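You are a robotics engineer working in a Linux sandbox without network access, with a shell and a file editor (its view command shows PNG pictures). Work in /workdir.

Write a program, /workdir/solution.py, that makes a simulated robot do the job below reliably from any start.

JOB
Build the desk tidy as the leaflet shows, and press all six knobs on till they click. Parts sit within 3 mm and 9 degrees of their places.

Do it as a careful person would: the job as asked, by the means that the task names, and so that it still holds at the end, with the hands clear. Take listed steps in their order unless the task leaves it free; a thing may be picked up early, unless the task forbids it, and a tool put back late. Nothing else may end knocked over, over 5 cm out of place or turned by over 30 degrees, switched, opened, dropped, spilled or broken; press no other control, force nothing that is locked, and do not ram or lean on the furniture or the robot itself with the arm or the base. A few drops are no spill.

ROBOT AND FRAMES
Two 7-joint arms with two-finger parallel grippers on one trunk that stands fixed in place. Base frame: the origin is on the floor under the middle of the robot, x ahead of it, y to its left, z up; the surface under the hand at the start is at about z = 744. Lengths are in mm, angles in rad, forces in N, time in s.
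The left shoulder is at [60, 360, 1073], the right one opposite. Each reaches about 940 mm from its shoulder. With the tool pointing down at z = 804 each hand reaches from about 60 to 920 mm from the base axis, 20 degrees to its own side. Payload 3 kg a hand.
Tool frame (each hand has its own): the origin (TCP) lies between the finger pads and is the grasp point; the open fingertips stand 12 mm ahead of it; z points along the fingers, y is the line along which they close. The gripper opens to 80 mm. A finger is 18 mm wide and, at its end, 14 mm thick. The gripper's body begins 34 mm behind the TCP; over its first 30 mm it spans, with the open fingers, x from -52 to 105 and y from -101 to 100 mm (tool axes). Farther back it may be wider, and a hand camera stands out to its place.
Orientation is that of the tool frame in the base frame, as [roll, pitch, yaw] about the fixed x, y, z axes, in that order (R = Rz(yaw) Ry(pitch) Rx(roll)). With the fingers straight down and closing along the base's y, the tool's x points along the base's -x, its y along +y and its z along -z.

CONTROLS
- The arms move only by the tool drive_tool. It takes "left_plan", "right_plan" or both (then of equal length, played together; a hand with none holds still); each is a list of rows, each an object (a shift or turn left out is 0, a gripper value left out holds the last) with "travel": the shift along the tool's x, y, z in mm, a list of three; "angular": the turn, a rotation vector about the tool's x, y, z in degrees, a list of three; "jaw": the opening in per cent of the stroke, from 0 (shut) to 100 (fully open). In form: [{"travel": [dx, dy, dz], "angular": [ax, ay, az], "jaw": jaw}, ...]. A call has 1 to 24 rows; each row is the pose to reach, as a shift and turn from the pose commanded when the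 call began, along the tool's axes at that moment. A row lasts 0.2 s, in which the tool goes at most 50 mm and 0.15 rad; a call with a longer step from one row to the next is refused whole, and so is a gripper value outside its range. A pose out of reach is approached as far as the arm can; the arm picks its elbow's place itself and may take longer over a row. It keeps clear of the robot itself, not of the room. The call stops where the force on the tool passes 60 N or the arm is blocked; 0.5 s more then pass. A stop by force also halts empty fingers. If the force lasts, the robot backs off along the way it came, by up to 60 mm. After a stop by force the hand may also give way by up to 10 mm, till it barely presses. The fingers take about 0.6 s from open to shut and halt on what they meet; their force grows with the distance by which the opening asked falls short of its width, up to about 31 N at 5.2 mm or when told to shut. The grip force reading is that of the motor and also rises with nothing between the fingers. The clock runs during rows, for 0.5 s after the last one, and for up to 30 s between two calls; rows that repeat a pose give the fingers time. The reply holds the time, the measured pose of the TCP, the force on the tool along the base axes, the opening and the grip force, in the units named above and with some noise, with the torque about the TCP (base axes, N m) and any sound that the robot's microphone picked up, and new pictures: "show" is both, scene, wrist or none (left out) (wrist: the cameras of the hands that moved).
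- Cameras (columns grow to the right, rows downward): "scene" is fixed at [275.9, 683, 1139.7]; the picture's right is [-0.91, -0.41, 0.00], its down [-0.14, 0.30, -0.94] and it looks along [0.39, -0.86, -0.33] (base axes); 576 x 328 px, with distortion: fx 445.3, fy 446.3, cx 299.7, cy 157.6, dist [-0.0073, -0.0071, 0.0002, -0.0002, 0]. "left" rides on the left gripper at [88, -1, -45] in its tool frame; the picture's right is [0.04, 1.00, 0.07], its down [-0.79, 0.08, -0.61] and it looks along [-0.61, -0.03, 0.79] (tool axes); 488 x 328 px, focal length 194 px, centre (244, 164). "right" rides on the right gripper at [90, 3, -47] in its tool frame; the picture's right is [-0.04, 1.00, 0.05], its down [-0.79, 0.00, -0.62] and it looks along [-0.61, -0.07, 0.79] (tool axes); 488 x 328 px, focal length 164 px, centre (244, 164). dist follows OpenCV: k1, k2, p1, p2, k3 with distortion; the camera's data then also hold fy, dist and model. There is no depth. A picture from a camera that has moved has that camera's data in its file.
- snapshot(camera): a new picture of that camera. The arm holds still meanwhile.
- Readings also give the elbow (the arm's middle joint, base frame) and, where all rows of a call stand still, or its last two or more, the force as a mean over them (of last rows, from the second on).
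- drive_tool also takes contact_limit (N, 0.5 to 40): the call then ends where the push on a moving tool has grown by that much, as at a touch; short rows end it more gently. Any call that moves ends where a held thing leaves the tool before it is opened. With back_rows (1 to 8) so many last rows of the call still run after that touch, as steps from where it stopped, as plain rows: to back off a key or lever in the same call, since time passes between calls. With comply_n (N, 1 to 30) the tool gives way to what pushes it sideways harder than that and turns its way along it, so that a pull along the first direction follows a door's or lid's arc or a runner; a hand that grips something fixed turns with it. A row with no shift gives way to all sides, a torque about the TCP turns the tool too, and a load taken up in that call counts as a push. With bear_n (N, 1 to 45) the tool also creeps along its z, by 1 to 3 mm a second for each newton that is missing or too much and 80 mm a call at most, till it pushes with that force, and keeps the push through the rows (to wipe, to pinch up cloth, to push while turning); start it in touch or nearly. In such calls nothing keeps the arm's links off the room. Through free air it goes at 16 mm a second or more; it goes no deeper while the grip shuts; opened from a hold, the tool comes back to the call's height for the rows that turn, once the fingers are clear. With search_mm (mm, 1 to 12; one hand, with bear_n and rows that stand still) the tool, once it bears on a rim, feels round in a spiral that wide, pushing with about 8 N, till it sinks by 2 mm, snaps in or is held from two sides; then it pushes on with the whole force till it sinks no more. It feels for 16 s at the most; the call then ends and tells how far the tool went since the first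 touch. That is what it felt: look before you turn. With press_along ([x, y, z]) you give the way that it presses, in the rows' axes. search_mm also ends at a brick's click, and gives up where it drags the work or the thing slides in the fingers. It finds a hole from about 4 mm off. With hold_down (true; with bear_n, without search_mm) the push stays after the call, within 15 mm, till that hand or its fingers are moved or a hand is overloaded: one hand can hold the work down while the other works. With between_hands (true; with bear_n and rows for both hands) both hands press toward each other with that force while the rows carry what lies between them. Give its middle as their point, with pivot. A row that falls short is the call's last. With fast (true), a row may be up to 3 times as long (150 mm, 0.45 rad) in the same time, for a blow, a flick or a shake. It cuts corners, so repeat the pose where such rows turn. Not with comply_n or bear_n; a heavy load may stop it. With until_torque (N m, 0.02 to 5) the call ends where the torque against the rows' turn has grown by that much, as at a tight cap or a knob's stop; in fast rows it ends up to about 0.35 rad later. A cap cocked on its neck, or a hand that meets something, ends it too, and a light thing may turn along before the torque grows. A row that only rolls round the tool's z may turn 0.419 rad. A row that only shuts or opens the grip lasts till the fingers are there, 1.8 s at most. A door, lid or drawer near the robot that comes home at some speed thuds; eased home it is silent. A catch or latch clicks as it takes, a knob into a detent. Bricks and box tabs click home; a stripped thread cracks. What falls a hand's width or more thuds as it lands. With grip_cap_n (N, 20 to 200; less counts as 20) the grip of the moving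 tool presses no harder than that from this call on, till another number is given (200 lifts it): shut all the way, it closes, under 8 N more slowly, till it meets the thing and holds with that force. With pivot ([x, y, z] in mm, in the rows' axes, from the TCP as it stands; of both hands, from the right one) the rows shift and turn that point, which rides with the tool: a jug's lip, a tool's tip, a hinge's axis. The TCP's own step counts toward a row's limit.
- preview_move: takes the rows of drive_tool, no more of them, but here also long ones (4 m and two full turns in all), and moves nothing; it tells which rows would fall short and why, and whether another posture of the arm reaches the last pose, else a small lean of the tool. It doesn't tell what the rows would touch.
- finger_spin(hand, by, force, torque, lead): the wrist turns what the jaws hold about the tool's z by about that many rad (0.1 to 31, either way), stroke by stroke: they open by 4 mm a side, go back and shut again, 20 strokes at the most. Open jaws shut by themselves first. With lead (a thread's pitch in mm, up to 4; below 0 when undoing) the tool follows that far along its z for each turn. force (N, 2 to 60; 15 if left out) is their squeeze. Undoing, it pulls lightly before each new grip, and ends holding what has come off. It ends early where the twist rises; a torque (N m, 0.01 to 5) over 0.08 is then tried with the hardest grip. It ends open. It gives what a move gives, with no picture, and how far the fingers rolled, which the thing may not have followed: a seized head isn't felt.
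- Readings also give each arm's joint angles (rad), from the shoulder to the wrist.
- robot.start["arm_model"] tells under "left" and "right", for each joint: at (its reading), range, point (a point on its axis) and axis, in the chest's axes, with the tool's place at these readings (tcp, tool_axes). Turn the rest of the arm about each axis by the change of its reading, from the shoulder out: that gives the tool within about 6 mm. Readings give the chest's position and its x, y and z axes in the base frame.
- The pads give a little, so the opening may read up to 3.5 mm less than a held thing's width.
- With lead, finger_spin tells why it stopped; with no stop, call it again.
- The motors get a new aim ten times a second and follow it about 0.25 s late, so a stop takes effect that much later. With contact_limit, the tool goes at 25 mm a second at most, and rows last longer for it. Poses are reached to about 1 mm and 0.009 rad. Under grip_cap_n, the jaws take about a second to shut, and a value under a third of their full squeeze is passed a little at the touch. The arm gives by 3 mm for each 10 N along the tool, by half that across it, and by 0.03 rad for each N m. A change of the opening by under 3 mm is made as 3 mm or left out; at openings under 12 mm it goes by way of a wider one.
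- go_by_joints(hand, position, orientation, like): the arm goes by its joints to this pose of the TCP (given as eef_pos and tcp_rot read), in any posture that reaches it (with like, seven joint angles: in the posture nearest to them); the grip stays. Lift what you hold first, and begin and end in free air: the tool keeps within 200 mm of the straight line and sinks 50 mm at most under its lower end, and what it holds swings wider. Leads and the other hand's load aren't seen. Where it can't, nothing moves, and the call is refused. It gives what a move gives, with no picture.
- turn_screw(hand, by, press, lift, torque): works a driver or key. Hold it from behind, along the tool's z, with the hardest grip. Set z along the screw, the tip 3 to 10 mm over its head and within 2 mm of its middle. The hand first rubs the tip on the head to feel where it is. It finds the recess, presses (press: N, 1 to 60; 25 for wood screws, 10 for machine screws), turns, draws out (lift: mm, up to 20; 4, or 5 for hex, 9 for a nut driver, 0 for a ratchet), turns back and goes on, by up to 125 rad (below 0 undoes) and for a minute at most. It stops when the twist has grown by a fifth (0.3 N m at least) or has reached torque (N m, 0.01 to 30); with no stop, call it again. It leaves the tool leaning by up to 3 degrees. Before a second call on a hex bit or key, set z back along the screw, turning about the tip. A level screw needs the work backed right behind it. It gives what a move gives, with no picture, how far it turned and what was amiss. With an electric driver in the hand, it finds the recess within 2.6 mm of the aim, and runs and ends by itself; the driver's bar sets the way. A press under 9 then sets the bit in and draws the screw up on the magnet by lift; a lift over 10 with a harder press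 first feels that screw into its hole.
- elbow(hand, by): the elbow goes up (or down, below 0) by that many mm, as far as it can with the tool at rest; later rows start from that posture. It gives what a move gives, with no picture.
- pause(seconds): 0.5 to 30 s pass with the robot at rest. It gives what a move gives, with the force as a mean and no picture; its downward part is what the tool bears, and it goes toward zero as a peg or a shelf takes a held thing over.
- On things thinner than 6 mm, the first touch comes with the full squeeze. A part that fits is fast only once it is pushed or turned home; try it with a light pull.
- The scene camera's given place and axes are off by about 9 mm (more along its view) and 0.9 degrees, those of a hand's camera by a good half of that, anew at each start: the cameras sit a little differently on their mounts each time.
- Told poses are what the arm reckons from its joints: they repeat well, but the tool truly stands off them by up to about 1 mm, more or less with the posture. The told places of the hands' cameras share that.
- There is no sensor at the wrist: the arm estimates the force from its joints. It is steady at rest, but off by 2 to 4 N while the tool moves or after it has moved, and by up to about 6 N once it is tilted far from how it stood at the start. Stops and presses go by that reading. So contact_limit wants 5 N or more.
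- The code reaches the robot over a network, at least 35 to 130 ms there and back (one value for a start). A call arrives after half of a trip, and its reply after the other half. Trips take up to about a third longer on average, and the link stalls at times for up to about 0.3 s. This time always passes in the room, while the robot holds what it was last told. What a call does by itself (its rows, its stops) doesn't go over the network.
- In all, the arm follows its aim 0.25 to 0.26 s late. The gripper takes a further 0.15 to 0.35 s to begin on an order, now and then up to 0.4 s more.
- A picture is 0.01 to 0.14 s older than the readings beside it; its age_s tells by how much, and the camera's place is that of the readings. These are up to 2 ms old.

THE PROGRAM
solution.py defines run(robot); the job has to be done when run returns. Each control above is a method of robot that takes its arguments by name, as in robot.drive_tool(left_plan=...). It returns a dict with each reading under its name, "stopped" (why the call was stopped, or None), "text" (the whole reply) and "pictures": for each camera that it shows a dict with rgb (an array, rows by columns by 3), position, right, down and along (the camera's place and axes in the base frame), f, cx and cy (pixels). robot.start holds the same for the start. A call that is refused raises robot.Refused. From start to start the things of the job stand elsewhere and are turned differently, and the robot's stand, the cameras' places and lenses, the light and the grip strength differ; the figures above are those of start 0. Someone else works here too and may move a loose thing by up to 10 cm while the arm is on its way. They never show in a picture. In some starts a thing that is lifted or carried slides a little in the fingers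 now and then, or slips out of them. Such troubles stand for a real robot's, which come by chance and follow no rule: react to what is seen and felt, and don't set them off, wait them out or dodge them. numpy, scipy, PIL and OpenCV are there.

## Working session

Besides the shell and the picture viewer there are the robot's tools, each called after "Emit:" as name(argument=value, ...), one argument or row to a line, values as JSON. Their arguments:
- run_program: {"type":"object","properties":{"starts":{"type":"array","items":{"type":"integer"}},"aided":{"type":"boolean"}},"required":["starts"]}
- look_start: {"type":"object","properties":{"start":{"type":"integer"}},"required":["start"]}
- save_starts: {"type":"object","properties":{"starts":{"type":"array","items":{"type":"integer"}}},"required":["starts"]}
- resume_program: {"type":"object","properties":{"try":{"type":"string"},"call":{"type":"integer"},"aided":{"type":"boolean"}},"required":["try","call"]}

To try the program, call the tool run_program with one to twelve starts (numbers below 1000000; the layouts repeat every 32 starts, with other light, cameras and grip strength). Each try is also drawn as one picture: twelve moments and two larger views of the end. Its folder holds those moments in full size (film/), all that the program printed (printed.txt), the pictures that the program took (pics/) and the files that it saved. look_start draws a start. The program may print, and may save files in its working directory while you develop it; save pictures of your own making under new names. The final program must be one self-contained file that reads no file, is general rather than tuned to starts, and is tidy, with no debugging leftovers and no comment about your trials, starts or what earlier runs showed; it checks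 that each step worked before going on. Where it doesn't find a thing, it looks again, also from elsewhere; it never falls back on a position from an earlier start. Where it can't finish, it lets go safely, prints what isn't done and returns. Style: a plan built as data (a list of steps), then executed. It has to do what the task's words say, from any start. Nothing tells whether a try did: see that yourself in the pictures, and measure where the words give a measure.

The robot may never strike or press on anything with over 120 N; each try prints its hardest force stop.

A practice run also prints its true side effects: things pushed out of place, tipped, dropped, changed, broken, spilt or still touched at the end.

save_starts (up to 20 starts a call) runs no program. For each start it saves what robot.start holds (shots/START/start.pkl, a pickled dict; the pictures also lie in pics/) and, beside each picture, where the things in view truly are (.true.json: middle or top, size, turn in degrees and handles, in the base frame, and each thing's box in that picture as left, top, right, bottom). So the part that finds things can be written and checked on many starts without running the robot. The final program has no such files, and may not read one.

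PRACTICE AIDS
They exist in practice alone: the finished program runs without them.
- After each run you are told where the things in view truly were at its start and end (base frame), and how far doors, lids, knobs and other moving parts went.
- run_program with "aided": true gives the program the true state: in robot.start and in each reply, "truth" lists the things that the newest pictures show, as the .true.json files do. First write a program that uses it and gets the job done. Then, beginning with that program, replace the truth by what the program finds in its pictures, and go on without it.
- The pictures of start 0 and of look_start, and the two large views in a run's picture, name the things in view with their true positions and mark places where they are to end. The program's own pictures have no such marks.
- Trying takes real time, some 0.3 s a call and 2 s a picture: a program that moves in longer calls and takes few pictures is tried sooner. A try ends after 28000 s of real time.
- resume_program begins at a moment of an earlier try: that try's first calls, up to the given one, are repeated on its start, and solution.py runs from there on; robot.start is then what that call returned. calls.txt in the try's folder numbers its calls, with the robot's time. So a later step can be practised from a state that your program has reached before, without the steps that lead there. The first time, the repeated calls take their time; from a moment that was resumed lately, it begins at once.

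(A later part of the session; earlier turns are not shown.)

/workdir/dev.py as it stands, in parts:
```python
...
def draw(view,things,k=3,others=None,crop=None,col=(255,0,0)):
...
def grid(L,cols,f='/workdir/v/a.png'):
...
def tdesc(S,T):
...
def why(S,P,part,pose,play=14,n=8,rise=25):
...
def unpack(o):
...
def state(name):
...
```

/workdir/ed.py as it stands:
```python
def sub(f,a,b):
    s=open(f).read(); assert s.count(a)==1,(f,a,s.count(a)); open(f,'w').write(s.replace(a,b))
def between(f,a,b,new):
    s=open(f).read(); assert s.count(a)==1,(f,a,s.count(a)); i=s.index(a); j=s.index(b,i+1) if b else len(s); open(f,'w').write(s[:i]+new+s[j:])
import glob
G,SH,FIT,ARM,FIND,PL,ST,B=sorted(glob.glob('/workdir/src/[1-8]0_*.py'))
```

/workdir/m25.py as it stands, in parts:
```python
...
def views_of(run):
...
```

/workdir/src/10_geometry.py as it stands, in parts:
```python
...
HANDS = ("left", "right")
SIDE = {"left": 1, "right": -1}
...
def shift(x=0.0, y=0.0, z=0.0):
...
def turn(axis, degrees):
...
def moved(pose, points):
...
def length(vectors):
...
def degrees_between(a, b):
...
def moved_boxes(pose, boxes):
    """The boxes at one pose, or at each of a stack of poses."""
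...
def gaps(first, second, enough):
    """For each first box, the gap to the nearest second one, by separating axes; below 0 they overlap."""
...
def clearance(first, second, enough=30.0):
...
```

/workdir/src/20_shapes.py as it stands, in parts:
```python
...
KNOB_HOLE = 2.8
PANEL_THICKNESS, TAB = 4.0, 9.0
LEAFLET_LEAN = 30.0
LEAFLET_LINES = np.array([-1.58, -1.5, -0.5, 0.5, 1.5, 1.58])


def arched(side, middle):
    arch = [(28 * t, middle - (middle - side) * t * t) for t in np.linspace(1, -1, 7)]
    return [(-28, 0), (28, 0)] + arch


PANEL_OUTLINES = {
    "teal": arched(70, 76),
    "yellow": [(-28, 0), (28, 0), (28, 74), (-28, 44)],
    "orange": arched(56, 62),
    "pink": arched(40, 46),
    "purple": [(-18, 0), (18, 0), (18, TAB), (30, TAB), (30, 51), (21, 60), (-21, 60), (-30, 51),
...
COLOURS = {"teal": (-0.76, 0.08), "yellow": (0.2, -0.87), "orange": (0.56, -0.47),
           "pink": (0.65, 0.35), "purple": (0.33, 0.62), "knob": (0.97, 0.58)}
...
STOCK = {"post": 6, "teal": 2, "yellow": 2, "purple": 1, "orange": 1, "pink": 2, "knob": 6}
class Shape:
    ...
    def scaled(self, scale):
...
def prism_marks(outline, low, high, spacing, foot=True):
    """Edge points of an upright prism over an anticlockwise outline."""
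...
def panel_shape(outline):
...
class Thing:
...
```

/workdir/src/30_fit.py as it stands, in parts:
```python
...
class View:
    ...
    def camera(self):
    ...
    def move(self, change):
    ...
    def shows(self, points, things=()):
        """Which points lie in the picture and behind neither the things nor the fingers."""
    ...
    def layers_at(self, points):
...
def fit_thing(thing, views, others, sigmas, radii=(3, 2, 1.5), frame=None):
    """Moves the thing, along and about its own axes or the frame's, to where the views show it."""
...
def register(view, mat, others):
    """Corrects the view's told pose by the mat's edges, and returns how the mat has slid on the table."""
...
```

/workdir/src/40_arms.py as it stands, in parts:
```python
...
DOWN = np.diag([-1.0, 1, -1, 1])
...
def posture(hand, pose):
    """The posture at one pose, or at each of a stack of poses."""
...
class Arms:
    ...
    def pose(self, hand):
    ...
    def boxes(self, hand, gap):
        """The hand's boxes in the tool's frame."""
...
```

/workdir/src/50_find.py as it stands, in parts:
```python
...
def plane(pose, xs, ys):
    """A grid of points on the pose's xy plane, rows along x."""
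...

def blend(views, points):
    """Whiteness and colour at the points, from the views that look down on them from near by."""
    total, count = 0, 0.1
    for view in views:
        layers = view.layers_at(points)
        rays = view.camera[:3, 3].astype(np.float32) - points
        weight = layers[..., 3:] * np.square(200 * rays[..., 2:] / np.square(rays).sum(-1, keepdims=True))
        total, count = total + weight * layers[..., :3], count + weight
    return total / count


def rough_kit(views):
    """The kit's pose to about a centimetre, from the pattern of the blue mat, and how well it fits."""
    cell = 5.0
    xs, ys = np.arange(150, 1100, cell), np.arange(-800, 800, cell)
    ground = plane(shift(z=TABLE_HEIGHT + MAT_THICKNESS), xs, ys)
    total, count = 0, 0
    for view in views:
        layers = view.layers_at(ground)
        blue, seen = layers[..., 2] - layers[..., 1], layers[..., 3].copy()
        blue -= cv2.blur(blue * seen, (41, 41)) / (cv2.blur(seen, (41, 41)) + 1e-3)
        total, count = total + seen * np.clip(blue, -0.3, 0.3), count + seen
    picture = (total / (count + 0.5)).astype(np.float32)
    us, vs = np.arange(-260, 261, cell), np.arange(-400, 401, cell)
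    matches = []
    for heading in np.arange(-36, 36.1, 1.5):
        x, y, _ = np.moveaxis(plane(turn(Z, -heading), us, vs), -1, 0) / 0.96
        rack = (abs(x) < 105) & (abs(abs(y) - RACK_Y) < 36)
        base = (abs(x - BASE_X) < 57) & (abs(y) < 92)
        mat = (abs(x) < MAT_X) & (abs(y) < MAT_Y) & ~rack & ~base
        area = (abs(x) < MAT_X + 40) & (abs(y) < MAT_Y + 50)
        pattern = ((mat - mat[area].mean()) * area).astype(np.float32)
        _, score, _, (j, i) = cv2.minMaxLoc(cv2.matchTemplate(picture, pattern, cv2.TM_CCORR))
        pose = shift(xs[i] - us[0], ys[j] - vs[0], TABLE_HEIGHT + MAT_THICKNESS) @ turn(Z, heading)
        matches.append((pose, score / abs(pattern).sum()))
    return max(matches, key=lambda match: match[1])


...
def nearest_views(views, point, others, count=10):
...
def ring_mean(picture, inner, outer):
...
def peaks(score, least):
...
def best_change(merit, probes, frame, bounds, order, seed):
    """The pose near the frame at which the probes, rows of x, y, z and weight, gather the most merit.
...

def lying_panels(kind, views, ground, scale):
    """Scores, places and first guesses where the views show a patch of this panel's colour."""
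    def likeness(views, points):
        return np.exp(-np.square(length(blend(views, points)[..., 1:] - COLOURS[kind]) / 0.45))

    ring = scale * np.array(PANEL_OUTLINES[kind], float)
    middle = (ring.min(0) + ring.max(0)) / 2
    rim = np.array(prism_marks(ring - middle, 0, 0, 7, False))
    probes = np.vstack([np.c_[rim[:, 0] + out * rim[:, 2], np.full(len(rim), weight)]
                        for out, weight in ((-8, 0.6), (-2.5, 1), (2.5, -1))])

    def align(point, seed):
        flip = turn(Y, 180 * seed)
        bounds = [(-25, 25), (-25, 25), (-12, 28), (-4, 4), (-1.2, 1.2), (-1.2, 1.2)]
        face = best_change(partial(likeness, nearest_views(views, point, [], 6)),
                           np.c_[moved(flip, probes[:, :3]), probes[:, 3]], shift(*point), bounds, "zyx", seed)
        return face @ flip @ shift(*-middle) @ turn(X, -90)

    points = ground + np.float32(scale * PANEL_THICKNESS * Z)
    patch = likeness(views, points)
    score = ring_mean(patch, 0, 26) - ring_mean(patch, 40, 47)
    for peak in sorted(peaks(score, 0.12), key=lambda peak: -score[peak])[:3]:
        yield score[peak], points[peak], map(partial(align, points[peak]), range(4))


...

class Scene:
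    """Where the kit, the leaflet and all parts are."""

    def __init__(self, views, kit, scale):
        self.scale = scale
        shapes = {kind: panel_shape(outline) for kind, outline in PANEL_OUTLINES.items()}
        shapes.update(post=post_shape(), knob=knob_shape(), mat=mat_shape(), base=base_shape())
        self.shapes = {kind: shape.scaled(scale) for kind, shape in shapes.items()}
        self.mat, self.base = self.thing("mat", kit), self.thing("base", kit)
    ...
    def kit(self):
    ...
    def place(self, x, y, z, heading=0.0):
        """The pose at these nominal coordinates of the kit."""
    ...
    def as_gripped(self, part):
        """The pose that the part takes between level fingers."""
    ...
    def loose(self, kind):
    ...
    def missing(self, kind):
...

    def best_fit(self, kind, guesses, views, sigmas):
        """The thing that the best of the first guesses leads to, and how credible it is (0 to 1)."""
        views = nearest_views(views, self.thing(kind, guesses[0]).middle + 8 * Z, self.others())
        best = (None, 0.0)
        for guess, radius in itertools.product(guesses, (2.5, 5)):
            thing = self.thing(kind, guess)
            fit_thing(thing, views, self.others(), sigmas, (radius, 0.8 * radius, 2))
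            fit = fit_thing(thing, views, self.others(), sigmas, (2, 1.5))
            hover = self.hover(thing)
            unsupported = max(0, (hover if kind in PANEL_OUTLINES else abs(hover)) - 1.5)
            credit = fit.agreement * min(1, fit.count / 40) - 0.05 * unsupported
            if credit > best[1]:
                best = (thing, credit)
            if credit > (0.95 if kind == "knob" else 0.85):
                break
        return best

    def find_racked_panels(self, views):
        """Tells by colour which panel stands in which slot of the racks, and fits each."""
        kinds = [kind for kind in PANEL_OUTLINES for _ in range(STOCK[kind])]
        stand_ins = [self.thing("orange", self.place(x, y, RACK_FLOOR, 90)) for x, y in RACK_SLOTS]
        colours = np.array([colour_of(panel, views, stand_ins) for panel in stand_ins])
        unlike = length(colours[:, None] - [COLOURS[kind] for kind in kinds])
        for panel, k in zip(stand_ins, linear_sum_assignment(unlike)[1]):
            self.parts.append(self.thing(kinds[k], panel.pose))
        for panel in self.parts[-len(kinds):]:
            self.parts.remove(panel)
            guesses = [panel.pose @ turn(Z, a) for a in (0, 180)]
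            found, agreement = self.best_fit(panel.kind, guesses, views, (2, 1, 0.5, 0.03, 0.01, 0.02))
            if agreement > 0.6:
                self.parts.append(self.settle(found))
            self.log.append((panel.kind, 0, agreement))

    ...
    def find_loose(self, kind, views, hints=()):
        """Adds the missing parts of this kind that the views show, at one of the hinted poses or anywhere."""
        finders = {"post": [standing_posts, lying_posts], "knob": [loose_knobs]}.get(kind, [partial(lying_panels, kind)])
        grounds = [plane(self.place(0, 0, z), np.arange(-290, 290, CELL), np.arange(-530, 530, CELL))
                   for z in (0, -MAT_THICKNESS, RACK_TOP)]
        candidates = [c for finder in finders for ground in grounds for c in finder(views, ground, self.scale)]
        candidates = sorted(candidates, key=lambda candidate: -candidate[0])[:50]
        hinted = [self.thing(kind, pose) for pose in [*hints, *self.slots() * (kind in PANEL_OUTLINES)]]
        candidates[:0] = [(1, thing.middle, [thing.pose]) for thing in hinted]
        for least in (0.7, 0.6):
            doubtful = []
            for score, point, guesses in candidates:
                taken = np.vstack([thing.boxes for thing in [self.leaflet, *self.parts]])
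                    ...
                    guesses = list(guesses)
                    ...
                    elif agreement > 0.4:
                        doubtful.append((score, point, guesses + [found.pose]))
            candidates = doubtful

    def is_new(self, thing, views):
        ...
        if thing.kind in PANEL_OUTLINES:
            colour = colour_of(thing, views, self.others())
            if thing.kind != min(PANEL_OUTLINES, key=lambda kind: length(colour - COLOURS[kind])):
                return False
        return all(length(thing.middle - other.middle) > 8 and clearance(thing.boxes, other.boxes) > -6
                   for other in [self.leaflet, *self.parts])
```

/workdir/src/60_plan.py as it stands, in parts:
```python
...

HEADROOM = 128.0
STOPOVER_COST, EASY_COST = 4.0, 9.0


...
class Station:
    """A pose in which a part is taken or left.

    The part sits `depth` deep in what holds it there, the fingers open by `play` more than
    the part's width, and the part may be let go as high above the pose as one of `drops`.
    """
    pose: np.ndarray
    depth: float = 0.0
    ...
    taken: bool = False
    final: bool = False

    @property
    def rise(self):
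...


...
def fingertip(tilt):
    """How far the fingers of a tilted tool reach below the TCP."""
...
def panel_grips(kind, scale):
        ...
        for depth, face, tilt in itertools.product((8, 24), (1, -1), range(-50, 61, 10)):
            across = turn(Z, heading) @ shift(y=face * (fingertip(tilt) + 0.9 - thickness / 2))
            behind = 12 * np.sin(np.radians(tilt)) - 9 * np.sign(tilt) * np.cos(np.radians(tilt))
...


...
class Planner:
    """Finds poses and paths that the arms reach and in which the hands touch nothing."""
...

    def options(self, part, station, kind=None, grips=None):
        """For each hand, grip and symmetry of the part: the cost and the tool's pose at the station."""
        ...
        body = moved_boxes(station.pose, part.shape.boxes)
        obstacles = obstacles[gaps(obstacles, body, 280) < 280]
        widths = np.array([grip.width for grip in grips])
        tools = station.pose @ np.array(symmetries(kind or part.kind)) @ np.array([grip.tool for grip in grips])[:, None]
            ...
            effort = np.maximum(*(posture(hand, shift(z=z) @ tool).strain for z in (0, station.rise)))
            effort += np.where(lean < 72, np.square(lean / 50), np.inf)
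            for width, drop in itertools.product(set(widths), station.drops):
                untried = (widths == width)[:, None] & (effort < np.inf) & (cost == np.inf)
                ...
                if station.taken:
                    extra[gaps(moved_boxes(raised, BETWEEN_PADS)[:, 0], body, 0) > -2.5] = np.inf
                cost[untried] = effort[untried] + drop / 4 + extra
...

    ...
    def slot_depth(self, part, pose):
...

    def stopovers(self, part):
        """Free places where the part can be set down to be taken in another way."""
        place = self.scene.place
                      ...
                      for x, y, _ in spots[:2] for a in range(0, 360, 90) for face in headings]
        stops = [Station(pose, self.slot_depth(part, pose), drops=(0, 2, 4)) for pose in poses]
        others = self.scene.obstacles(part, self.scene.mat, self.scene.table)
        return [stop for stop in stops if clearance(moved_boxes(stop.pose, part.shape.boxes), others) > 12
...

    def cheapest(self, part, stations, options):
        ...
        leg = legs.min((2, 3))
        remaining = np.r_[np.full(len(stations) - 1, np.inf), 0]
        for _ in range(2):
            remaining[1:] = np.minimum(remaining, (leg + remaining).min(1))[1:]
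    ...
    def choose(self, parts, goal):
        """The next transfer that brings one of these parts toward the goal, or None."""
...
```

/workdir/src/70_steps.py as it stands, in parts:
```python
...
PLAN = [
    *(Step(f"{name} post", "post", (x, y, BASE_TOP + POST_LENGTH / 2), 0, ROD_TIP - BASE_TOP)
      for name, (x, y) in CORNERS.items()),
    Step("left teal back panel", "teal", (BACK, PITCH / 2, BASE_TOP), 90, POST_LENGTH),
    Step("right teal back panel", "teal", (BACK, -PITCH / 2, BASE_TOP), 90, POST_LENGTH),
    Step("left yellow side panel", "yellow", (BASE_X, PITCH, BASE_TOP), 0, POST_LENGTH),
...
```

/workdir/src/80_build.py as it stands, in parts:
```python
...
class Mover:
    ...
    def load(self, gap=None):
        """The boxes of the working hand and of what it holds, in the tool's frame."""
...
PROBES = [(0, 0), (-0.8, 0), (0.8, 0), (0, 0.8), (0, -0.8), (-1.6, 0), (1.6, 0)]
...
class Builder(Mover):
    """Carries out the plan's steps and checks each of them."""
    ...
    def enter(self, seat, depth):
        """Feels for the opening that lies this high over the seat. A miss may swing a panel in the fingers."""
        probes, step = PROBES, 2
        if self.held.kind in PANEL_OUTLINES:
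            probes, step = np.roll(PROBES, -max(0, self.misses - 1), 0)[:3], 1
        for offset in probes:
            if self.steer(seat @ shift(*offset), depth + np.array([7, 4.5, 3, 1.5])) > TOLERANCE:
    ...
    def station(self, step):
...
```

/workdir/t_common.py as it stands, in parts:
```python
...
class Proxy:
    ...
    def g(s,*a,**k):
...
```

View /workdir/v/a.png

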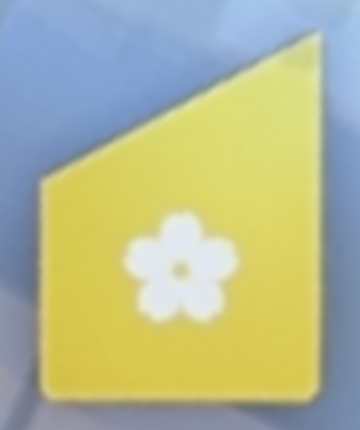

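```bash
cd /workdir && cat > m32.py <<'E'
from m25 import *
D=[]
for run in ['019_start130','020_start141','018_start155','017_start129','017_start138','017_start147']:
    for n,p,parts,T,f in views_of('runs/'+run):
        for k,q,b,h in parts:
            if h and k in PANEL_OUTLINES:
                v=unpack(p); s=pickle.load(open(f,'rb'))['scale']
                if abs(moved(inverse(q),v.camera[:3,3])[1])<30 and not(k=='yellow' and run[:3]=='020' and n<345): D.append((k,q,v,s,run))
for c in (2,2.5,3,3.5):
    out=''
    for kind in PANEL_OUTLINES:
        o=PANEL_OUTLINES[kind]
        if kind!='purple': o=[(-28,c),(-28+c,0),(28-c,0),(28,c)]+o[2:]
        sh=panel_shape(o); R=[]
        for k,q,v,s,run in D:
            if k==kind:
                t=Thing(k,sh.scaled(s),q); f=fit_thing(t,[v],[],(0.5, 0.2, 0.5, 0.003, 0.01, 0.005),frame=v.tool); R.append([*((t.position-q[:3,3])@v.tool[:3,:3])[[0,2]],f.agreement])
        R=np.array(R); out+=' %s%d %s sd%.2f'%(kind[:2],len(R),np.median(R,0),1.5*np.median(abs(R[:,0]-np.median(R[:,0]))))
    print(c,out)
E
python m32.py
```

```text
2  te10 [-0.14 -0.08  0.96] sd0.31 ye34 [-0.09 -0.02  0.96] sd0.35 or17 [-0.71 -0.06  0.95] sd0.68 pi16 [-0.15 -0.08  0.98] sd0.33 pu18 [0.3  0.1  0.89] sd0.57
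2.5  te10 [ 0.08 -0.06  0.96] sd0.29 ye34 [ 0.26 -0.05  0.96] sd0.61 or17 [-0.36 -0.06  0.94] sd0.62 pi16 [ 0.31 -0.06  0.96] sd0.38 pu18 [0.3  0.1  0.89] sd0.57
3  te10 [ 0.34 -0.05  0.96] sd0.35 ye34 [ 0.54 -0.05  0.95] sd0.53 or17 [ 0.05 -0.09  0.95] sd0.53 pi16 [0.73 0.   1.  ] sd0.29 pu18 [0.3  0.1  0.89] sd0.57
3.5  te10 [ 0.56 -0.05  0.96] sd0.38 ye34 [ 0.83 -0.06  0.92] sd0.54 or17 [ 0.34 -0.08  0.94] sd0.45 pi16 [1.05 0.02 0.98] sd0.29 pu18 [0.3  0.1  0.89] sd0.57
```

```bash
cd /workdir && python - <<'E'
from ed import *
sub(SH,'''def arched(side, middle):
    arch = [(28 * t, middle - (middle - side) * t * t) for t in np.linspace(1, -1, 7)]
    return [(-28, 0), (28, 0)] + arch
''','''def arched(side, middle):
    return PANEL_FOOT + [(28 * t, middle - (middle - side) * t * t) for t in np.linspace(1, -1, 7)]
''')
sub(SH,'"yellow": [(-28, 0), (28, 0), (28, 74), (-28, 44)]','"yellow": PANEL_FOOT + [(28, 74), (-28, 44)]')
sub(SH,'PANEL_THICKNESS, TAB = 4.0, 9.0\n','PANEL_THICKNESS, TAB = 4.0, 9.0\nPANEL_FOOT = [(-28, 2.3), (-25.7, 0), (25.7, 0), (28, 2.3)]\n')
sub(B,'''        probes, step = PROBES, 2
        if self.held.kind in PANEL_OUTLINES:
            probes, step = np.roll(PROBES, -max(0, self.misses - 1), 0)[:3], 1
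''','''        probes, step = (PANEL_PROBES, 1) if self.held.kind in PANEL_OUTLINES else (PROBES, 2)
''')
sub(B,'SLIPS = ','PANEL_PROBES = [(0, 0), (0, 0.7), (0, -0.7)]\nSLIPS = ')
E
cat > m33.py <<'E'
from dev import *
f=sys.argv[1]; S=state(f); P=Planner(S,S.arms); st=PLAN[int(f.split('_')[-2])]
b=Builder.__new__(Builder); b.scene=S; goal=b.station(st)
for part in S.loose(st.kind):
    t0=time.time(); start=Station(S.as_gripped(part),0,6,(0,1.5,3,5),taken=True); c=P.options(part,start)[0].min(2); G=P.grips[part.kind]
    print(tdesc(S,part.pose),len(G),'start feasible',(c<np.inf).sum(1))
    stops=P.stopovers(part); C=np.array([P.options(part,s)[0].min(2) for s in stops]); edge=np.array([g.width>30 for g in G])
    print(' stops',len(stops),'rack edge feasible',[(x[:,edge]<np.inf).sum() for x,s in zip(C,stops) if s.depth],'common',[((x+c)<np.inf).sum() for x in C],time.time()-t0)
    if len(sys.argv)>2: why(S,P,part,start.pose,6)
t=P.choose(S.loose(st.kind),goal); print(t and (t.hand,t.cost,tdesc(S,t.start.pose@t.take),tdesc(S,t.end.pose@t.leave)))
E
ls runs/021_start130/state_9* | head -8; python m33.py runs/021_start130/state_9_477.pkl 1 | sed 's/np.int64//g'
```

```text
runs/021_start130/state_9_380.pkl
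runs/021_start130/state_9_399.pkl
runs/021_start130/state_9_418.pkl
runs/021_start130/state_9_438.pkl
runs/021_start130/state_9_457.pkl
runs/021_start130/state_9_477.pkl
runs/021_start130/state_9_501.pkl
runs/021_start130/state_9_527.pkl
[-77, 85, 2] lean90 hd-89 182 start feasible [0 0]
 stops 22 rack edge feasible [(3), (3), (2), (2), (2), (2)] common [(0), (0), (0), (0), (0), (0), (0), (0), (0), (0), (0), (0), (0), (0), (0), (0), (0), (0), (0), (0), (0), (0)] 0.2523214817047119
     left [-93, 52, 16] lean-39 hd-116 [515.  57.  49. -36.] 0.5 0 mat
     right [-93, 52, 16] lean-39 hd-116 [653.  61.  15.  47.] 0.5 0 mat
     left [-94, 50, 16] lean-49 hd-116 [529.  61.  59. -31.] 0.5 0 mat
     right [-94, 50, 16] lean-49 hd-116 [631. 112.  18.  39.] 0.5 0 mat
     left [-87, 65, 16] lean-49 hd-116 [526.  63.  58. -31.] 0.5 0 mat
     right [-87, 65, 16] lean-49 hd-116 [644. 107.  17.  40.] 0.5 0 mat
     left [-92, 55, 16] lean-29 hd-116 [503.  51.  40. -43.] -0.4 6 post
     left [-86, 67, 16] lean-39 hd-116 [513.  58.  49. -36.] -1.4 6 post
None
```

```bash
cd /workdir && python - <<'E'
from ed import *
between(FIND,'def blend(','def rough_kit','''def blend(views, points, value=lambda layers: layers):
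    """Whiteness and colour at the points, or a value made of them, from the views that look down from near by."""
    total, count = 0, 0.1
    for view in views:
        layers = view.layers_at(points)
        rays = view.camera[:3, 3].astype(np.float32) - points
        weight = layers[..., 3:] * np.square(200 * rays[..., 2:] / np.square(rays).sum(-1, keepdims=True))
        total, count = total + weight * value(layers[..., :3]), count + weight
    return total / count


''')
between(FIND,'def lying_panels(','class Scene','''def loose_panels(kind, views, ground, scale):
    """Scores, places and first guesses where the views agree on a patch of this panel's colour."""
    def likeness(views, points):
        return blend(views, points, lambda v: np.exp(-np.square(length(v[..., None, 1:] - COLOURS[kind]) / 0.4)))[..., 0]

    ring = scale * np.array(PANEL_OUTLINES[kind], float)
    middle = (0, ring[ring[:, 1] > 20, 1].mean() / 2)
    rim = np.array(prism_marks(ring - middle, 0, 0, 7, False))
    probes = np.vstack([np.c_[rim[:, 0] + out * rim[:, 2], np.full(len(rim), weight)]
                        for out, weight in ((-10, 0.6), (-2.5, 1), (2.5, -1))])

    def guesses(point):
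        bounds = [(-20, 20), (-20, 20), (-15, 15), (-3.2, 3.2), (-1.7, 1.7), (-1.7, 1.7)]
        for seed in range(2):
            face = best_change(partial(likeness, nearest_views(views, point, [], 6)), probes, shift(*point), bounds, "zyx", seed)
            for flip, angle in itertools.product((0, 180) if kind == "yellow" else (0,), range(0, 360, 90)):
                yield face @ turn(Y, flip) @ turn(Z, angle) @ shift(*np.negative(middle)) @ turn(X, -90)

    for height in (PANEL_THICKNESS, 35, 85):
        points = ground + np.float32(scale * height * Z)
        score = ring_mean(likeness(views, points), 0, 18)
        for peak in peaks(score, max(0.2, 0.7 * score.max())):
            yield score[peak], points[peak], guesses(points[peak])


def colour_of(panel, views, others):
    points = plane(panel.pose @ turn(X, 90), (-21, -17, 17, 21), (22, 26, 30, 34)).reshape(-1, 3)
    others = [other for other in others if other is not panel]
    seen = [view.layers_at(points[None])[0, view.shows(points, others), 1:3] for view in views]
    return np.median(np.vstack(seen + [(0, 0)]), 0)


''')
sub(FIND,'partial(lying_panels, kind)','partial(loose_panels, kind)')
E
cat > m34.py <<'E'
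from m25 import *
import re
# replays the searches of runs offline: m34.py run[:firstcall,...]...
def pdesc(S,p): return '%s@%s z%s y%s'%(p.kind,(moved(inverse(S.kit),p.middle)/S.scale).round().astype(int).tolist(),(p.pose[:3,2]@S.kit[:3,:3]).round(1).tolist(),round(abs(p.pose[2,1]),2))
O=[]
for a in sys.argv[1:]:
    run,_,only=a.partition(':'); W=list(views_of('runs/'+run))
    for lo,hi in re.findall(r'searched #(\d+)-(\d+)',open('runs/'+run+'/printed.txt').read()):
        if only and lo not in only.split(','): continue
        E=[w for w in W if int(lo)<w[0]<=int(hi)]
        if not E: continue
        E=E[:5]; S=state(E[0][4]); S.parts=[Thing(k,S.shapes[k],q,b) for k,q,b,h in E[0][2]]; V=[unpack(w[1]) for w in E]; old=list(S.parts); t0=time.time()
        for v in V: v.move(inverse(register(v,S.mat,S.others())))
        for kind in filter(S.missing,STOCK): S.find_loose(kind,V)
        new=[p for p in S.parts if p not in old]; T=[t for w in E for t in w[3] or []]
        def err(p):
            P=np.vstack(p.shape.solids); m=moved(p.pose,(P.min(0)+P.max(0))/2); return min([round(length(t['centre']-m),1) for t in T if p.kind in t['name']]+[99])
        print(run,lo,'%ds'%(time.time()-t0),[k for k in STOCK if S.missing(k)],[(pdesc(S,p),float(err(p)),p.kind in PANEL_OUTLINES and round(float(length(colour_of(p,V,S.others())-COLOURS[p.kind])),2)) for p in new],len(S.log),[(round(float(s),2),round(float(g),2)) for a,s,g in S.log if g>.5][-5:])
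        if new: O+=[draw(v,new[-1:],3,S.others(),300) for v in V[1:4]]
        else: O+=[cv2.resize(draw(v,S.parts,1,S.others()),(300,300)) for v in V[1:4]]
grid(O,6)
E
python m34.py 021_start130:259,301,323,387,406,1036,1081,1127,1149,946
```

```text
021_start130 259 0s [] [('teal@[-28, 189, 40] z[-0.0, 0.0, 1.0] y0.0', 0.8, 0.08)] 1 [(1.0, 0.78)]
021_start130 301 23s ['teal'] [] 36 [(0.31, 0.71), (0.27, 0.68), (0.27, 0.51), (0.26, 0.64), (0.23, 0.55)]
021_start130 323 1s [] [('yellow@[45, 129, 16] z[-0.5, -0.9, -0.0] y1.0', 0.8, 0.12)] 7 [(0.62, 0.95)]
021_start130 387 2s [] [('yellow@[7, 149, 18] z[0.6, -0.8, -0.1] y0.99', 9.4, 0.26)] 9 [(0.52, 0.75)]
021_start130 406 6s [] [('yellow@[-42, 134, 13] z[-0.4, -0.9, -0.2] y0.98', 0.6, 0.25)] 12 [(1.0, 0.62), (0.48, 0.65), (0.46, 0.65), (0.46, 0.65), (0.44, 0.94)]
021_start130 946 4s [] [('yellow@[-91, 79, 2] z[-0.4, -0.9, 0.0] y1.0', 0.8, 0.4), ('purple@[90, 179, 35] z[0.0, 0.1, 1.0] y0.01', 1.5, 0.05)] 22 [(1.0, 0.51), (0.34, 0.95), (1.0, 0.54), (1.0, 0.52), (0.5, 0.76)]
021_start130 1036 2s [] [('purple@[93, 179, 35] z[-0.1, -1.0, 0.1] y0.08', 2.3, 0.03), ('orange@[-89, 186, 33] z[-0.0, -0.0, 1.0] y0.0', 0.5, 0.13)] 14 [(1.0, 0.61), (1.0, 0.6), (0.62, 0.82), (1.0, 0.8)]
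021_start130 1081 0s [] [('pink@[-90, -186, 31] z[-0.0, -0.2, 1.0] y0.01', 1.4, 0.09)] 9 [(1.0, 0.82)]
021_start130 1127 3s ['purple'] [('pink@[-28, -195, 32] z[0.1, 0.3, 1.0] y0.07', 1.1, 0.13)] 35 [(1.0, 0.58), (1.0, 0.58), (1.0, 0.54), (1.0, 0.55), (0.4, 0.93)]
021_start130 1149 12s [] [('purple@[88, 155, 44] z[-0.2, 0.5, 0.8] y0.43', 23.8, 0.06), ('pink@[-30, -187, 25] z[-0.0, -0.0, 1.0] y0.0', 0.7, 0.13)] 51 [(0.32, 0.72), (0.29, 0.53), (0.26, 0.51), (0.24, 0.65), (1.0, 0.89)]
```

View /workdir/v/a.png

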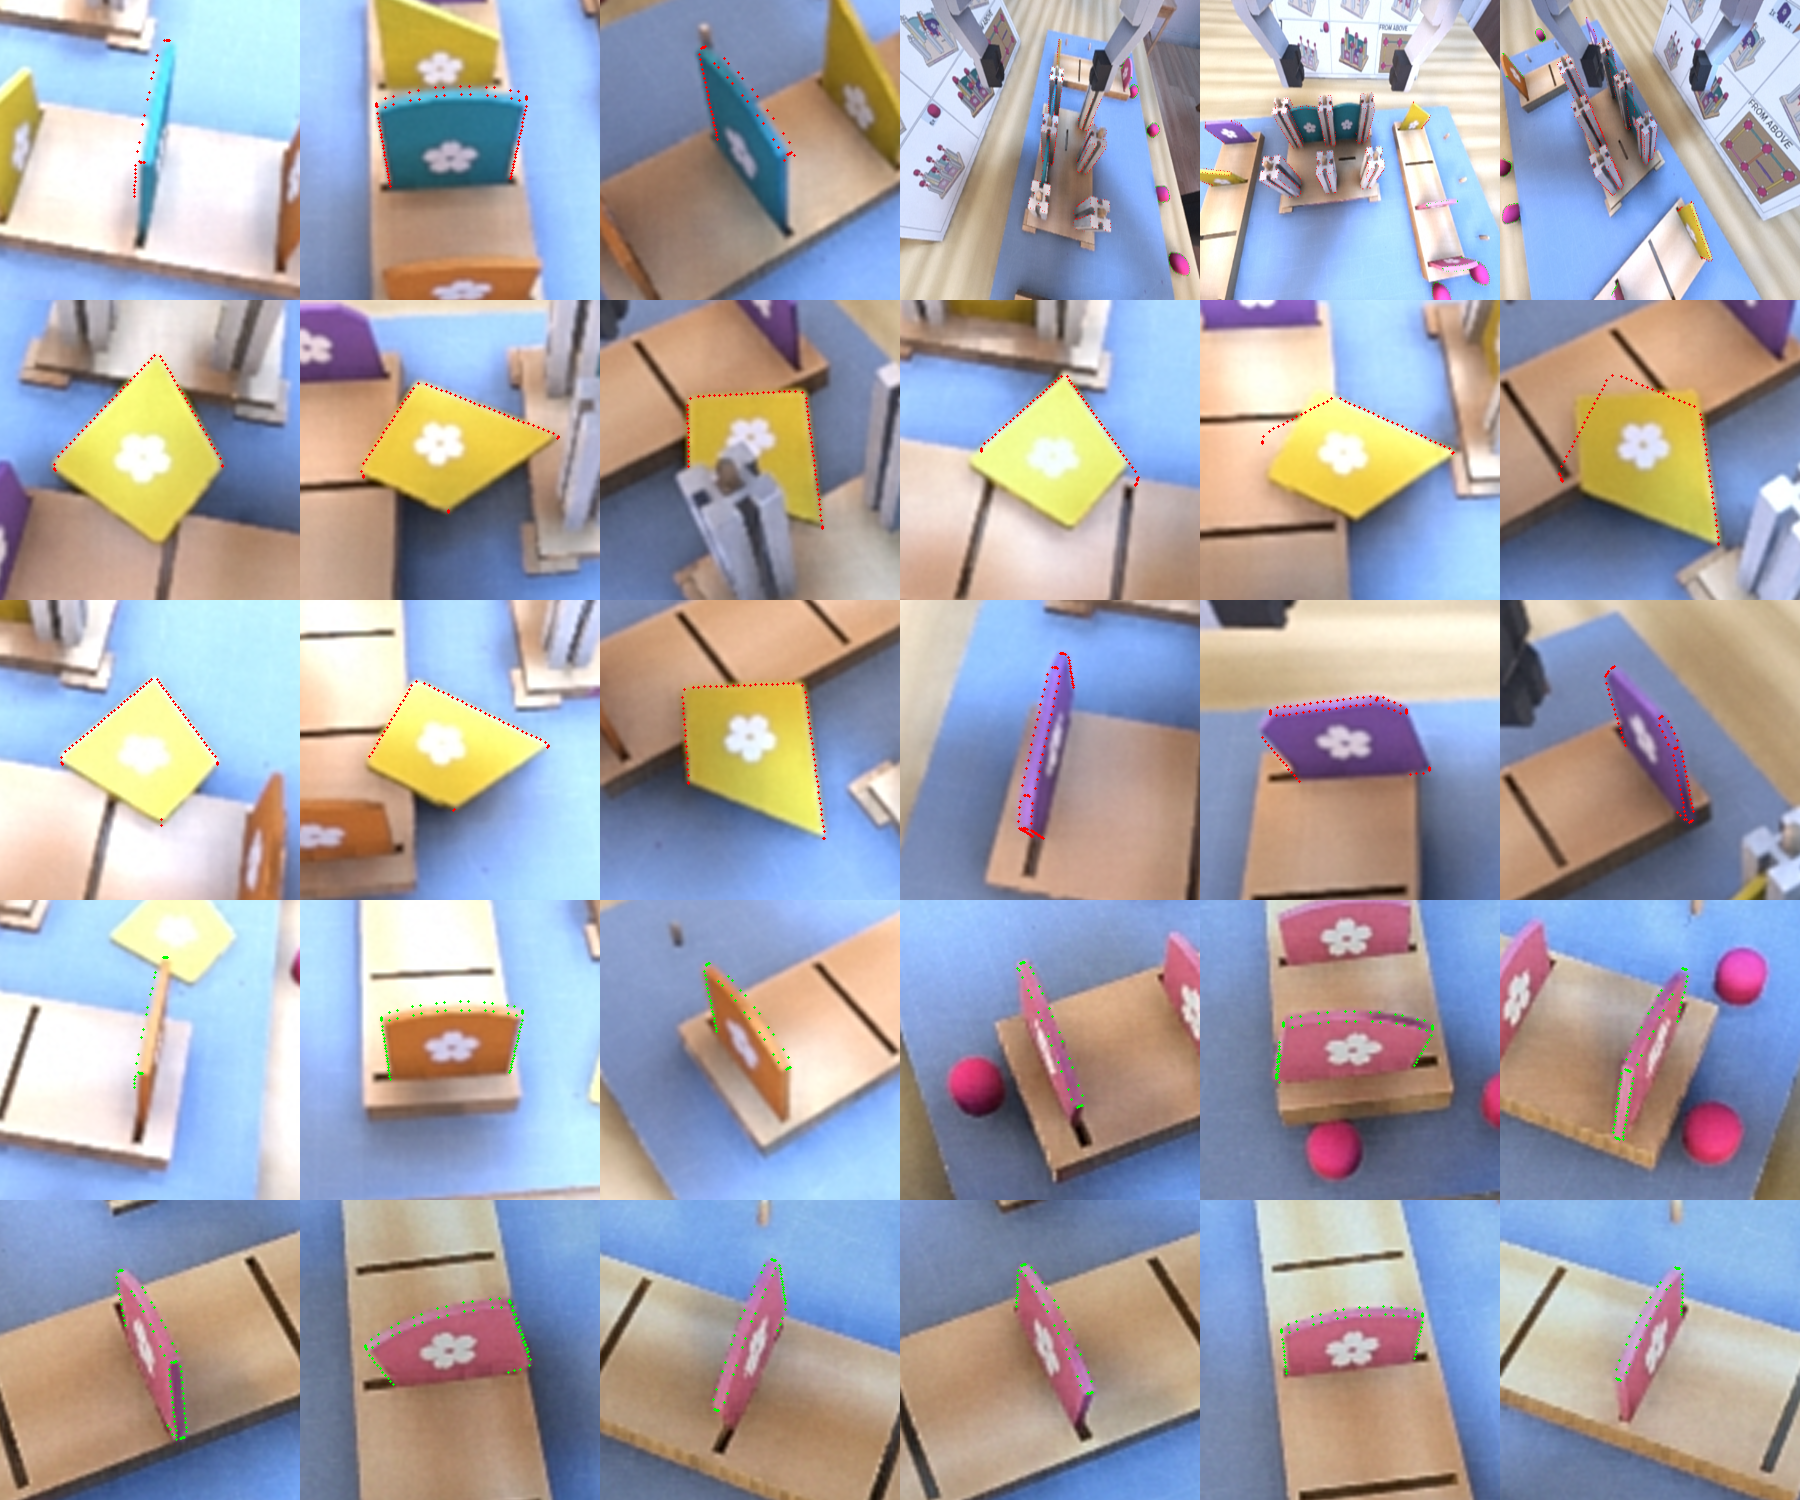

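```bash
cd /workdir && python - <<'E'
from ed import *
between(FIND,'    def best_fit(self','    def find_racked_panels','''    def best_fit(self, kind, guesses, views, sigmas):
        """The thing that the best of the first guesses leads to, and how credible it is (0 to 1)."""
        def attempts():
            yield from itertools.product(guesses, (2.5, 5))
            if best[1] > 0.55 and kind != "knob":
                yield from ((best[0].pose @ shift(*way), 2.5) for way in (3 * Y, -3 * Y, 3 * X, -3 * X, 3 * Z, -3 * Z))

        views = nearest_views(views, self.thing(kind, guesses[0]).middle + 8 * Z, self.others())
        best = (None, 0.0)
        for guess, radius in attempts():
            thing = self.thing(kind, guess)
            fit_thing(thing, views, self.others(), sigmas, (radius, 0.8 * radius, 2))
            fit = fit_thing(thing, views, self.others(), sigmas, (2, 1.5))
            hover = self.hover(thing)
            unsupported = max(0, (hover if kind in PANEL_OUTLINES else abs(hover)) - 1.5)
            credit = fit.agreement * min(1, fit.count / 40) - 0.05 * unsupported
            if credit > best[1]:
                best = (thing, credit)
            if credit > (0.95 if kind == "knob" else 0.86):
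                break
        return best

''')
sub(FIND,'        for least in (0.7, 0.6):','        for least in (0.86, 0.7) if kind in PANEL_OUTLINES else (0.7, 0.6):')
sub(FIND,'''                        doubtful.append((score, point, guesses + [found.pose]))
            candidates = doubtful
''','''                        doubtful.append((agreement, point, [found.pose] + guesses))
            candidates = sorted(doubtful, key=lambda candidate: -candidate[0])
''')
sub(FIND,'''            colour = colour_of(thing, views, self.others())
            if thing.kind != min(PANEL_OUTLINES, key=lambda kind: length(colour - COLOURS[kind])):
                return False
''','''            colour = colour_of(thing, views, self.others())
            if length(colour - COLOURS[thing.kind]) > min(0.45, *(length(colour - COLOURS[k]) for k in PANEL_OUTLINES)):
                return False
''')
# planner: meetings
sub(PL,'fingertip(tilt) + 0.9 - thickness / 2','fingertip(tilt) + 1.4 - thickness / 2')
sub(PL,'body, 0) > -2.5] = np.inf','body, 0) > -2] = np.inf')
sub(PL,'''    the part's width, and the part may be let go as high above the pose as one of `drops`.
    """''','''    the part's width, and the part may be let go as high above the pose as one of `drops`.
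    At a station in the air, the hand `taker` takes the part over.
    """''')
sub(PL,'''    final: bool = False
''','''    final: bool = False
    taker: str = None
''')
sub(PL,'''        obstacles = obstacles[gaps(obstacles, body, 280) < 280]
''','''        if station.taker:
            obstacles = moved_boxes(station.pose @ self.plain_grip(part).tool, self.arms.boxes(station.taker, 30))
        obstacles = obstacles[gaps(obstacles, body, 280) < 280]
''')
sub(PL,'''            effort += np.where(lean < 72, np.square(lean / 50), np.inf)
''','''            effort += np.where((lean < 72) & (hand != station.taker), np.square(lean / 50), np.inf)
''')
sub(PL,'''    def options(self''','''    def plain_grip(self, part):
        return min(self.grips[part.kind], key=lambda grip: grip.cost)

    def options(self''')
sub(PL,'''    def stopovers(self, part):
        """Free places where the part can be set down to be taken in another way."""''','''    def meetings(self, part):
        """Stations in the air at which one hand can take a panel from the other."""
        for taker, lean, flip in itertools.product(HANDS, (25, 45, 65), (0, 180)):
            pose = shift(*MEETING_POINT) @ turn(X, -lean * SIDE[taker]) @ turn(Z, flip)
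            if part.kind in PANEL_OUTLINES and posture(taker, pose @ self.plain_grip(part).tool).strain < 1:
                yield Station(pose, taker=taker)

    def stopovers(self, part):
        """Free places where the part can be left to be taken in another way."""''')
sub(PL,'''        stops = [Station(pose, self.slot_depth(part, pose), drops=(0, 2, 4)) for pose in poses]
''','''        stops = [Station(pose, self.slot_depth(part, pose), drops=(0, 2, 4)) for pose in poses] + [*self.meetings(part)]
''')
sub(PL,'''        remaining = np.r_[np.full(len(stations) - 1, np.inf), 0]
''','''        remaining = np.array([0 if station.final else STOPOVER_COST if station.taker else np.inf for station in stations])
''')
sub(PL,'HEADROOM = 128.0\n','HEADROOM = 128.0\nMEETING_POINT = (430.0, 0.0, 1000.0)\n')
s=open('m34.py').read().replace("S.find_loose(kind,V)","S.find_loose(kind,V,[S.base.pose@inverse(S.kit)@S.place(*st.seat,st.heading) for st in PLAN if st.kind==kind])"); open('m34.py','w').write(s)
E
python m34.py 021_start130:259,301,323,387,406,1036,1081,1127,1149,946; python m33.py runs/021_start130/state_9_477.pkl | sed 's/np.int64//g'; python - <<'E'
from dev import *
S=state('runs/021_start130/state_9_477.pkl'); P=Planner(S,S.arms)
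for h in HANDS:
  for hd in (0,90,-90,180):
    print(h,hd,[np.round([p.stretch,p.swivel,p.bend,p.roll,p.strain]).tolist() for p in (posture(h,shift(*MEETING_POINT)@turn(X,-l*SIDE[h])@turn(Z,hd)@DOWN) for l in (25,45,65))])
for k in ('yellow','pink'):
    p=S.loose(k)[0]
    print(k,[(m.taker,int((P.options(p,m)[0]<np.inf).sum())) for m in P.meetings(p)])
E
```

```text
021_start130 259 22s [] [('teal@[-28, 189, 40] z[-0.0, 0.0, 1.0] y0.0', 0.8, 0.08)] 21 [(0.37, 0.79), (0.31, 0.8), (0.29, 0.79), (0.87, 0.84), (0.8, 0.8)]
021_start130 301 0s [] [('teal@[85, -37, 49] z[-0.0, 0.0, 1.0] y0.0', 0.8, 0.1)] 1 [(1.0, 0.9)]
021_start130 323 2s [] [('yellow@[45, 129, 16] z[-0.5, -0.9, -0.0] y1.0', 0.8, 0.12)] 9 [(0.62, 0.95)]
021_start130 387 9s [] [('yellow@[3, 148, 17] z[-0.5, -0.9, -0.1] y0.98', 1.2, 0.24)] 14 [(0.52, 0.76), (0.51, 0.76), (0.49, 0.76), (0.48, 0.76), (0.46, 0.91)]
021_start130 406 8s [] [('yellow@[-42, 134, 13] z[-0.4, -0.9, -0.2] y0.98', 0.6, 0.25)] 13 [(1.0, 0.72), (0.48, 0.66), (0.46, 0.65), (0.46, 0.65), (0.44, 0.94)]
021_start130 946 20s [] [('yellow@[-91, 79, 2] z[-0.4, -0.9, 0.0] y1.0', 0.8, 0.4), ('purple@[90, 179, 35] z[0.0, 0.1, 1.0] y0.0', 1.4, 0.05)] 36 [(0.5, 0.79), (0.45, 0.79), (0.42, 0.8), (0.34, 0.55), (0.8, 0.8)]
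021_start130 1036 19s [] [('purple@[92, 179, 32] z[-0.0, 0.1, 1.0] y0.02', 3.0, 0.03), ('orange@[-88, 186, 33] z[-0.0, -0.0, 1.0] y0.0', 0.9, 0.13)] 38 [(0.36, 0.81), (0.36, 0.82), (0.35, 0.82), (0.3, 0.6), (0.82, 0.82)]
021_start130 1081 1s [] [('pink@[-90, -186, 31] z[-0.0, -0.3, 1.0] y0.01', 1.3, 0.09)] 11 [(1.0, 0.79), (1.0, 0.52), (1.0, 0.91)]
021_start130 1127 4s ['purple'] [('pink@[-28, -195, 32] z[0.1, 0.3, 1.0] y0.07', 1.1, 0.13)] 38 [(0.46, 0.71), (0.45, 0.71), (1.0, 0.54), (1.0, 0.55), (0.4, 0.93)]
021_start130 1149 12s [] [('purple@[90, 156, 40] z[-0.0, 0.6, 0.8] y0.37', 22.1, 0.19), ('pink@[-30, -187, 25] z[-0.0, -0.0, 1.0] y0.0', 0.7, 0.13)] 47 [(0.29, 0.53), (0.24, 0.76), (0.23, 0.62), (0.76, 0.76), (1.0, 0.89)]
[-77, 85, 2] lean90 hd-89 182 start feasible [2 2]
 stops 30 rack edge feasible [(3), (3), (2), (2), (2), (2)] common [(0), (0), (0), (0), (0), (0), (0), (0), (0), (0), (0), (0), (3), (0), (0), (0), (0), (0), (0), (0), (1), (0), (0), (0), (0), (0), (0), (0), (0), (0)] 0.33161258697509766
None
left 0 [[396.0, -36.0, 32.0, 13.0, 0.0], [387.0, -74.0, 35.0, -23.0, 0.0], [376.0, -99.0, 50.0, -47.0, 1.0]]
left 90 [[396.0, -36.0, 32.0, 103.0, 1.0], [387.0, -74.0, 35.0, 67.0, 0.0], [376.0, -99.0, 50.0, 43.0, 1.0]]
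left -90 [[396.0, -36.0, 32.0, -77.0, 0.0], [387.0, -74.0, 35.0, -113.0, 0.0], [376.0, -99.0, 50.0, -137.0, 1.0]]
left 180 [[396.0, -36.0, 32.0, -167.0, 0.0], [387.0, -74.0, 35.0, -203.0, inf], [376.0, -99.0, 50.0, 133.0, inf]]
right 0 [[396.0, 36.0, 32.0, 13.0, 0.0], [387.0, 74.0, 35.0, -23.0, 0.0], [376.0, 99.0, 50.0, -47.0, 1.0]]
right 90 [[396.0, 36.0, 32.0, -77.0, 0.0], [387.0, 74.0, 35.0, -113.0, 0.0], [376.0, 99.0, 50.0, -137.0, 1.0]]
right -90 [[396.0, 36.0, 32.0, 103.0, 1.0], [387.0, 74.0, 35.0, 67.0, 0.0], [376.0, 99.0, 50.0, 43.0, 1.0]]
right 180 [[396.0, 36.0, 32.0, -167.0, 0.0], [387.0, 74.0, 35.0, -203.0, inf], [376.0, 99.0, 50.0, 133.0, inf]]
yellow [('left', 1), ('left', 1), ('left', 4), ('left', 9), ('right', 1), ('right', 1), ('right', 4), ('right', 10)]
pink [('left', 1), ('left', 1), ('left', 4), ('left', 9), ('right', 1), ('right', 1), ('right', 4), ('right', 10)]
```

```bash
cd /workdir && cat > m35.py <<'E'
from dev import *
S=state('runs/021_start130/state_9_477.pkl'); P=Planner(S,S.arms)
for k in ('pink','yellow'):
  p=S.loose(k)[0]; tk=moved_boxes(P.plain_grip(p).tool,S.arms.boxes('right',30)); out=[]
  for g in P.grips[k][:200]:
    if g.width>30:
        tilt=round(np.degrees(np.arcsin(-g.tool[2,2]))); c=clearance(moved_boxes(g.tool,S.arms.boxes('left',g.width+12)),tk)
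        if c>2 and g.tool[1,2]>0:
            st=[min(float(posture('left',shift(*MEETING_POINT)@turn(X,l)@turn(Z,f)@g.tool).strain)+(99 if degrees_between((turn(X,l)@turn(Z,f)@g.tool)[:3,2],-Z)>72 else 0) for f in (0,180)) for l in (25,45,65)]
            print(k,tilt,'z',round(g.tool[2,3]),'cam',round(g.tool[2,0],1),round(c),np.round(st,1))
E
python m35.py
```

```text
pink -50 z 27 cam -0.6 23 [  inf 100.4 100.2]
pink -40 z 30 cam -0.8 20 [  inf 100.3   0.9]
pink -30 z 32 cam -0.9 15 [100.3 100.1   0.7]
pink -20 z 35 cam -0.9 2 [100.2   0.9   0.3]
pink -50 z 11 cam -0.6 24 [  inf 100.3 100.1]
pink -40 z 14 cam -0.8 24 [  inf 100.2   0.9]
pink -30 z 16 cam -0.9 24 [100.3 100.1   0.7]
pink -20 z 19 cam -0.9 18 [100.2   0.9   0.3]
pink -10 z 21 cam -1.0 6 [100.1   0.6   0. ]
pink 0 z 14 cam -1.0 4 [0.9 0.3 0. ]
yellow -50 z 31 cam -0.6 24 [  inf 100.4 100.2]
yellow -40 z 33 cam -0.8 23 [  inf 100.3   1. ]
yellow -30 z 36 cam -0.9 20 [100.3 100.1   0.7]
yellow -20 z 39 cam -0.9 6 [100.2   0.9   0.3]
yellow -50 z 15 cam -0.6 24 [  inf 100.3 100.1]
yellow -40 z 17 cam -0.8 24 [  inf 100.2   0.9]
yellow -30 z 20 cam -0.9 24 [100.3 100.1   0.7]
yellow -20 z 23 cam -0.9 22 [100.2   0.9   0.3]
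yellow -10 z 25 cam -1.0 10 [100.1   0.6   0. ]
yellow 0 z 18 cam -1.0 9 [0.9 0.3 0. ]
yellow -50 z 31 cam 0.6 20 [  inf 100.4 100.2]
yellow -40 z 33 cam 0.8 8 [  inf 100.3   1. ]
yellow -50 z 15 cam 0.6 24 [  inf 100.3 100.1]
yellow -40 z 17 cam 0.8 11 [  inf 100.2   0.9]
```

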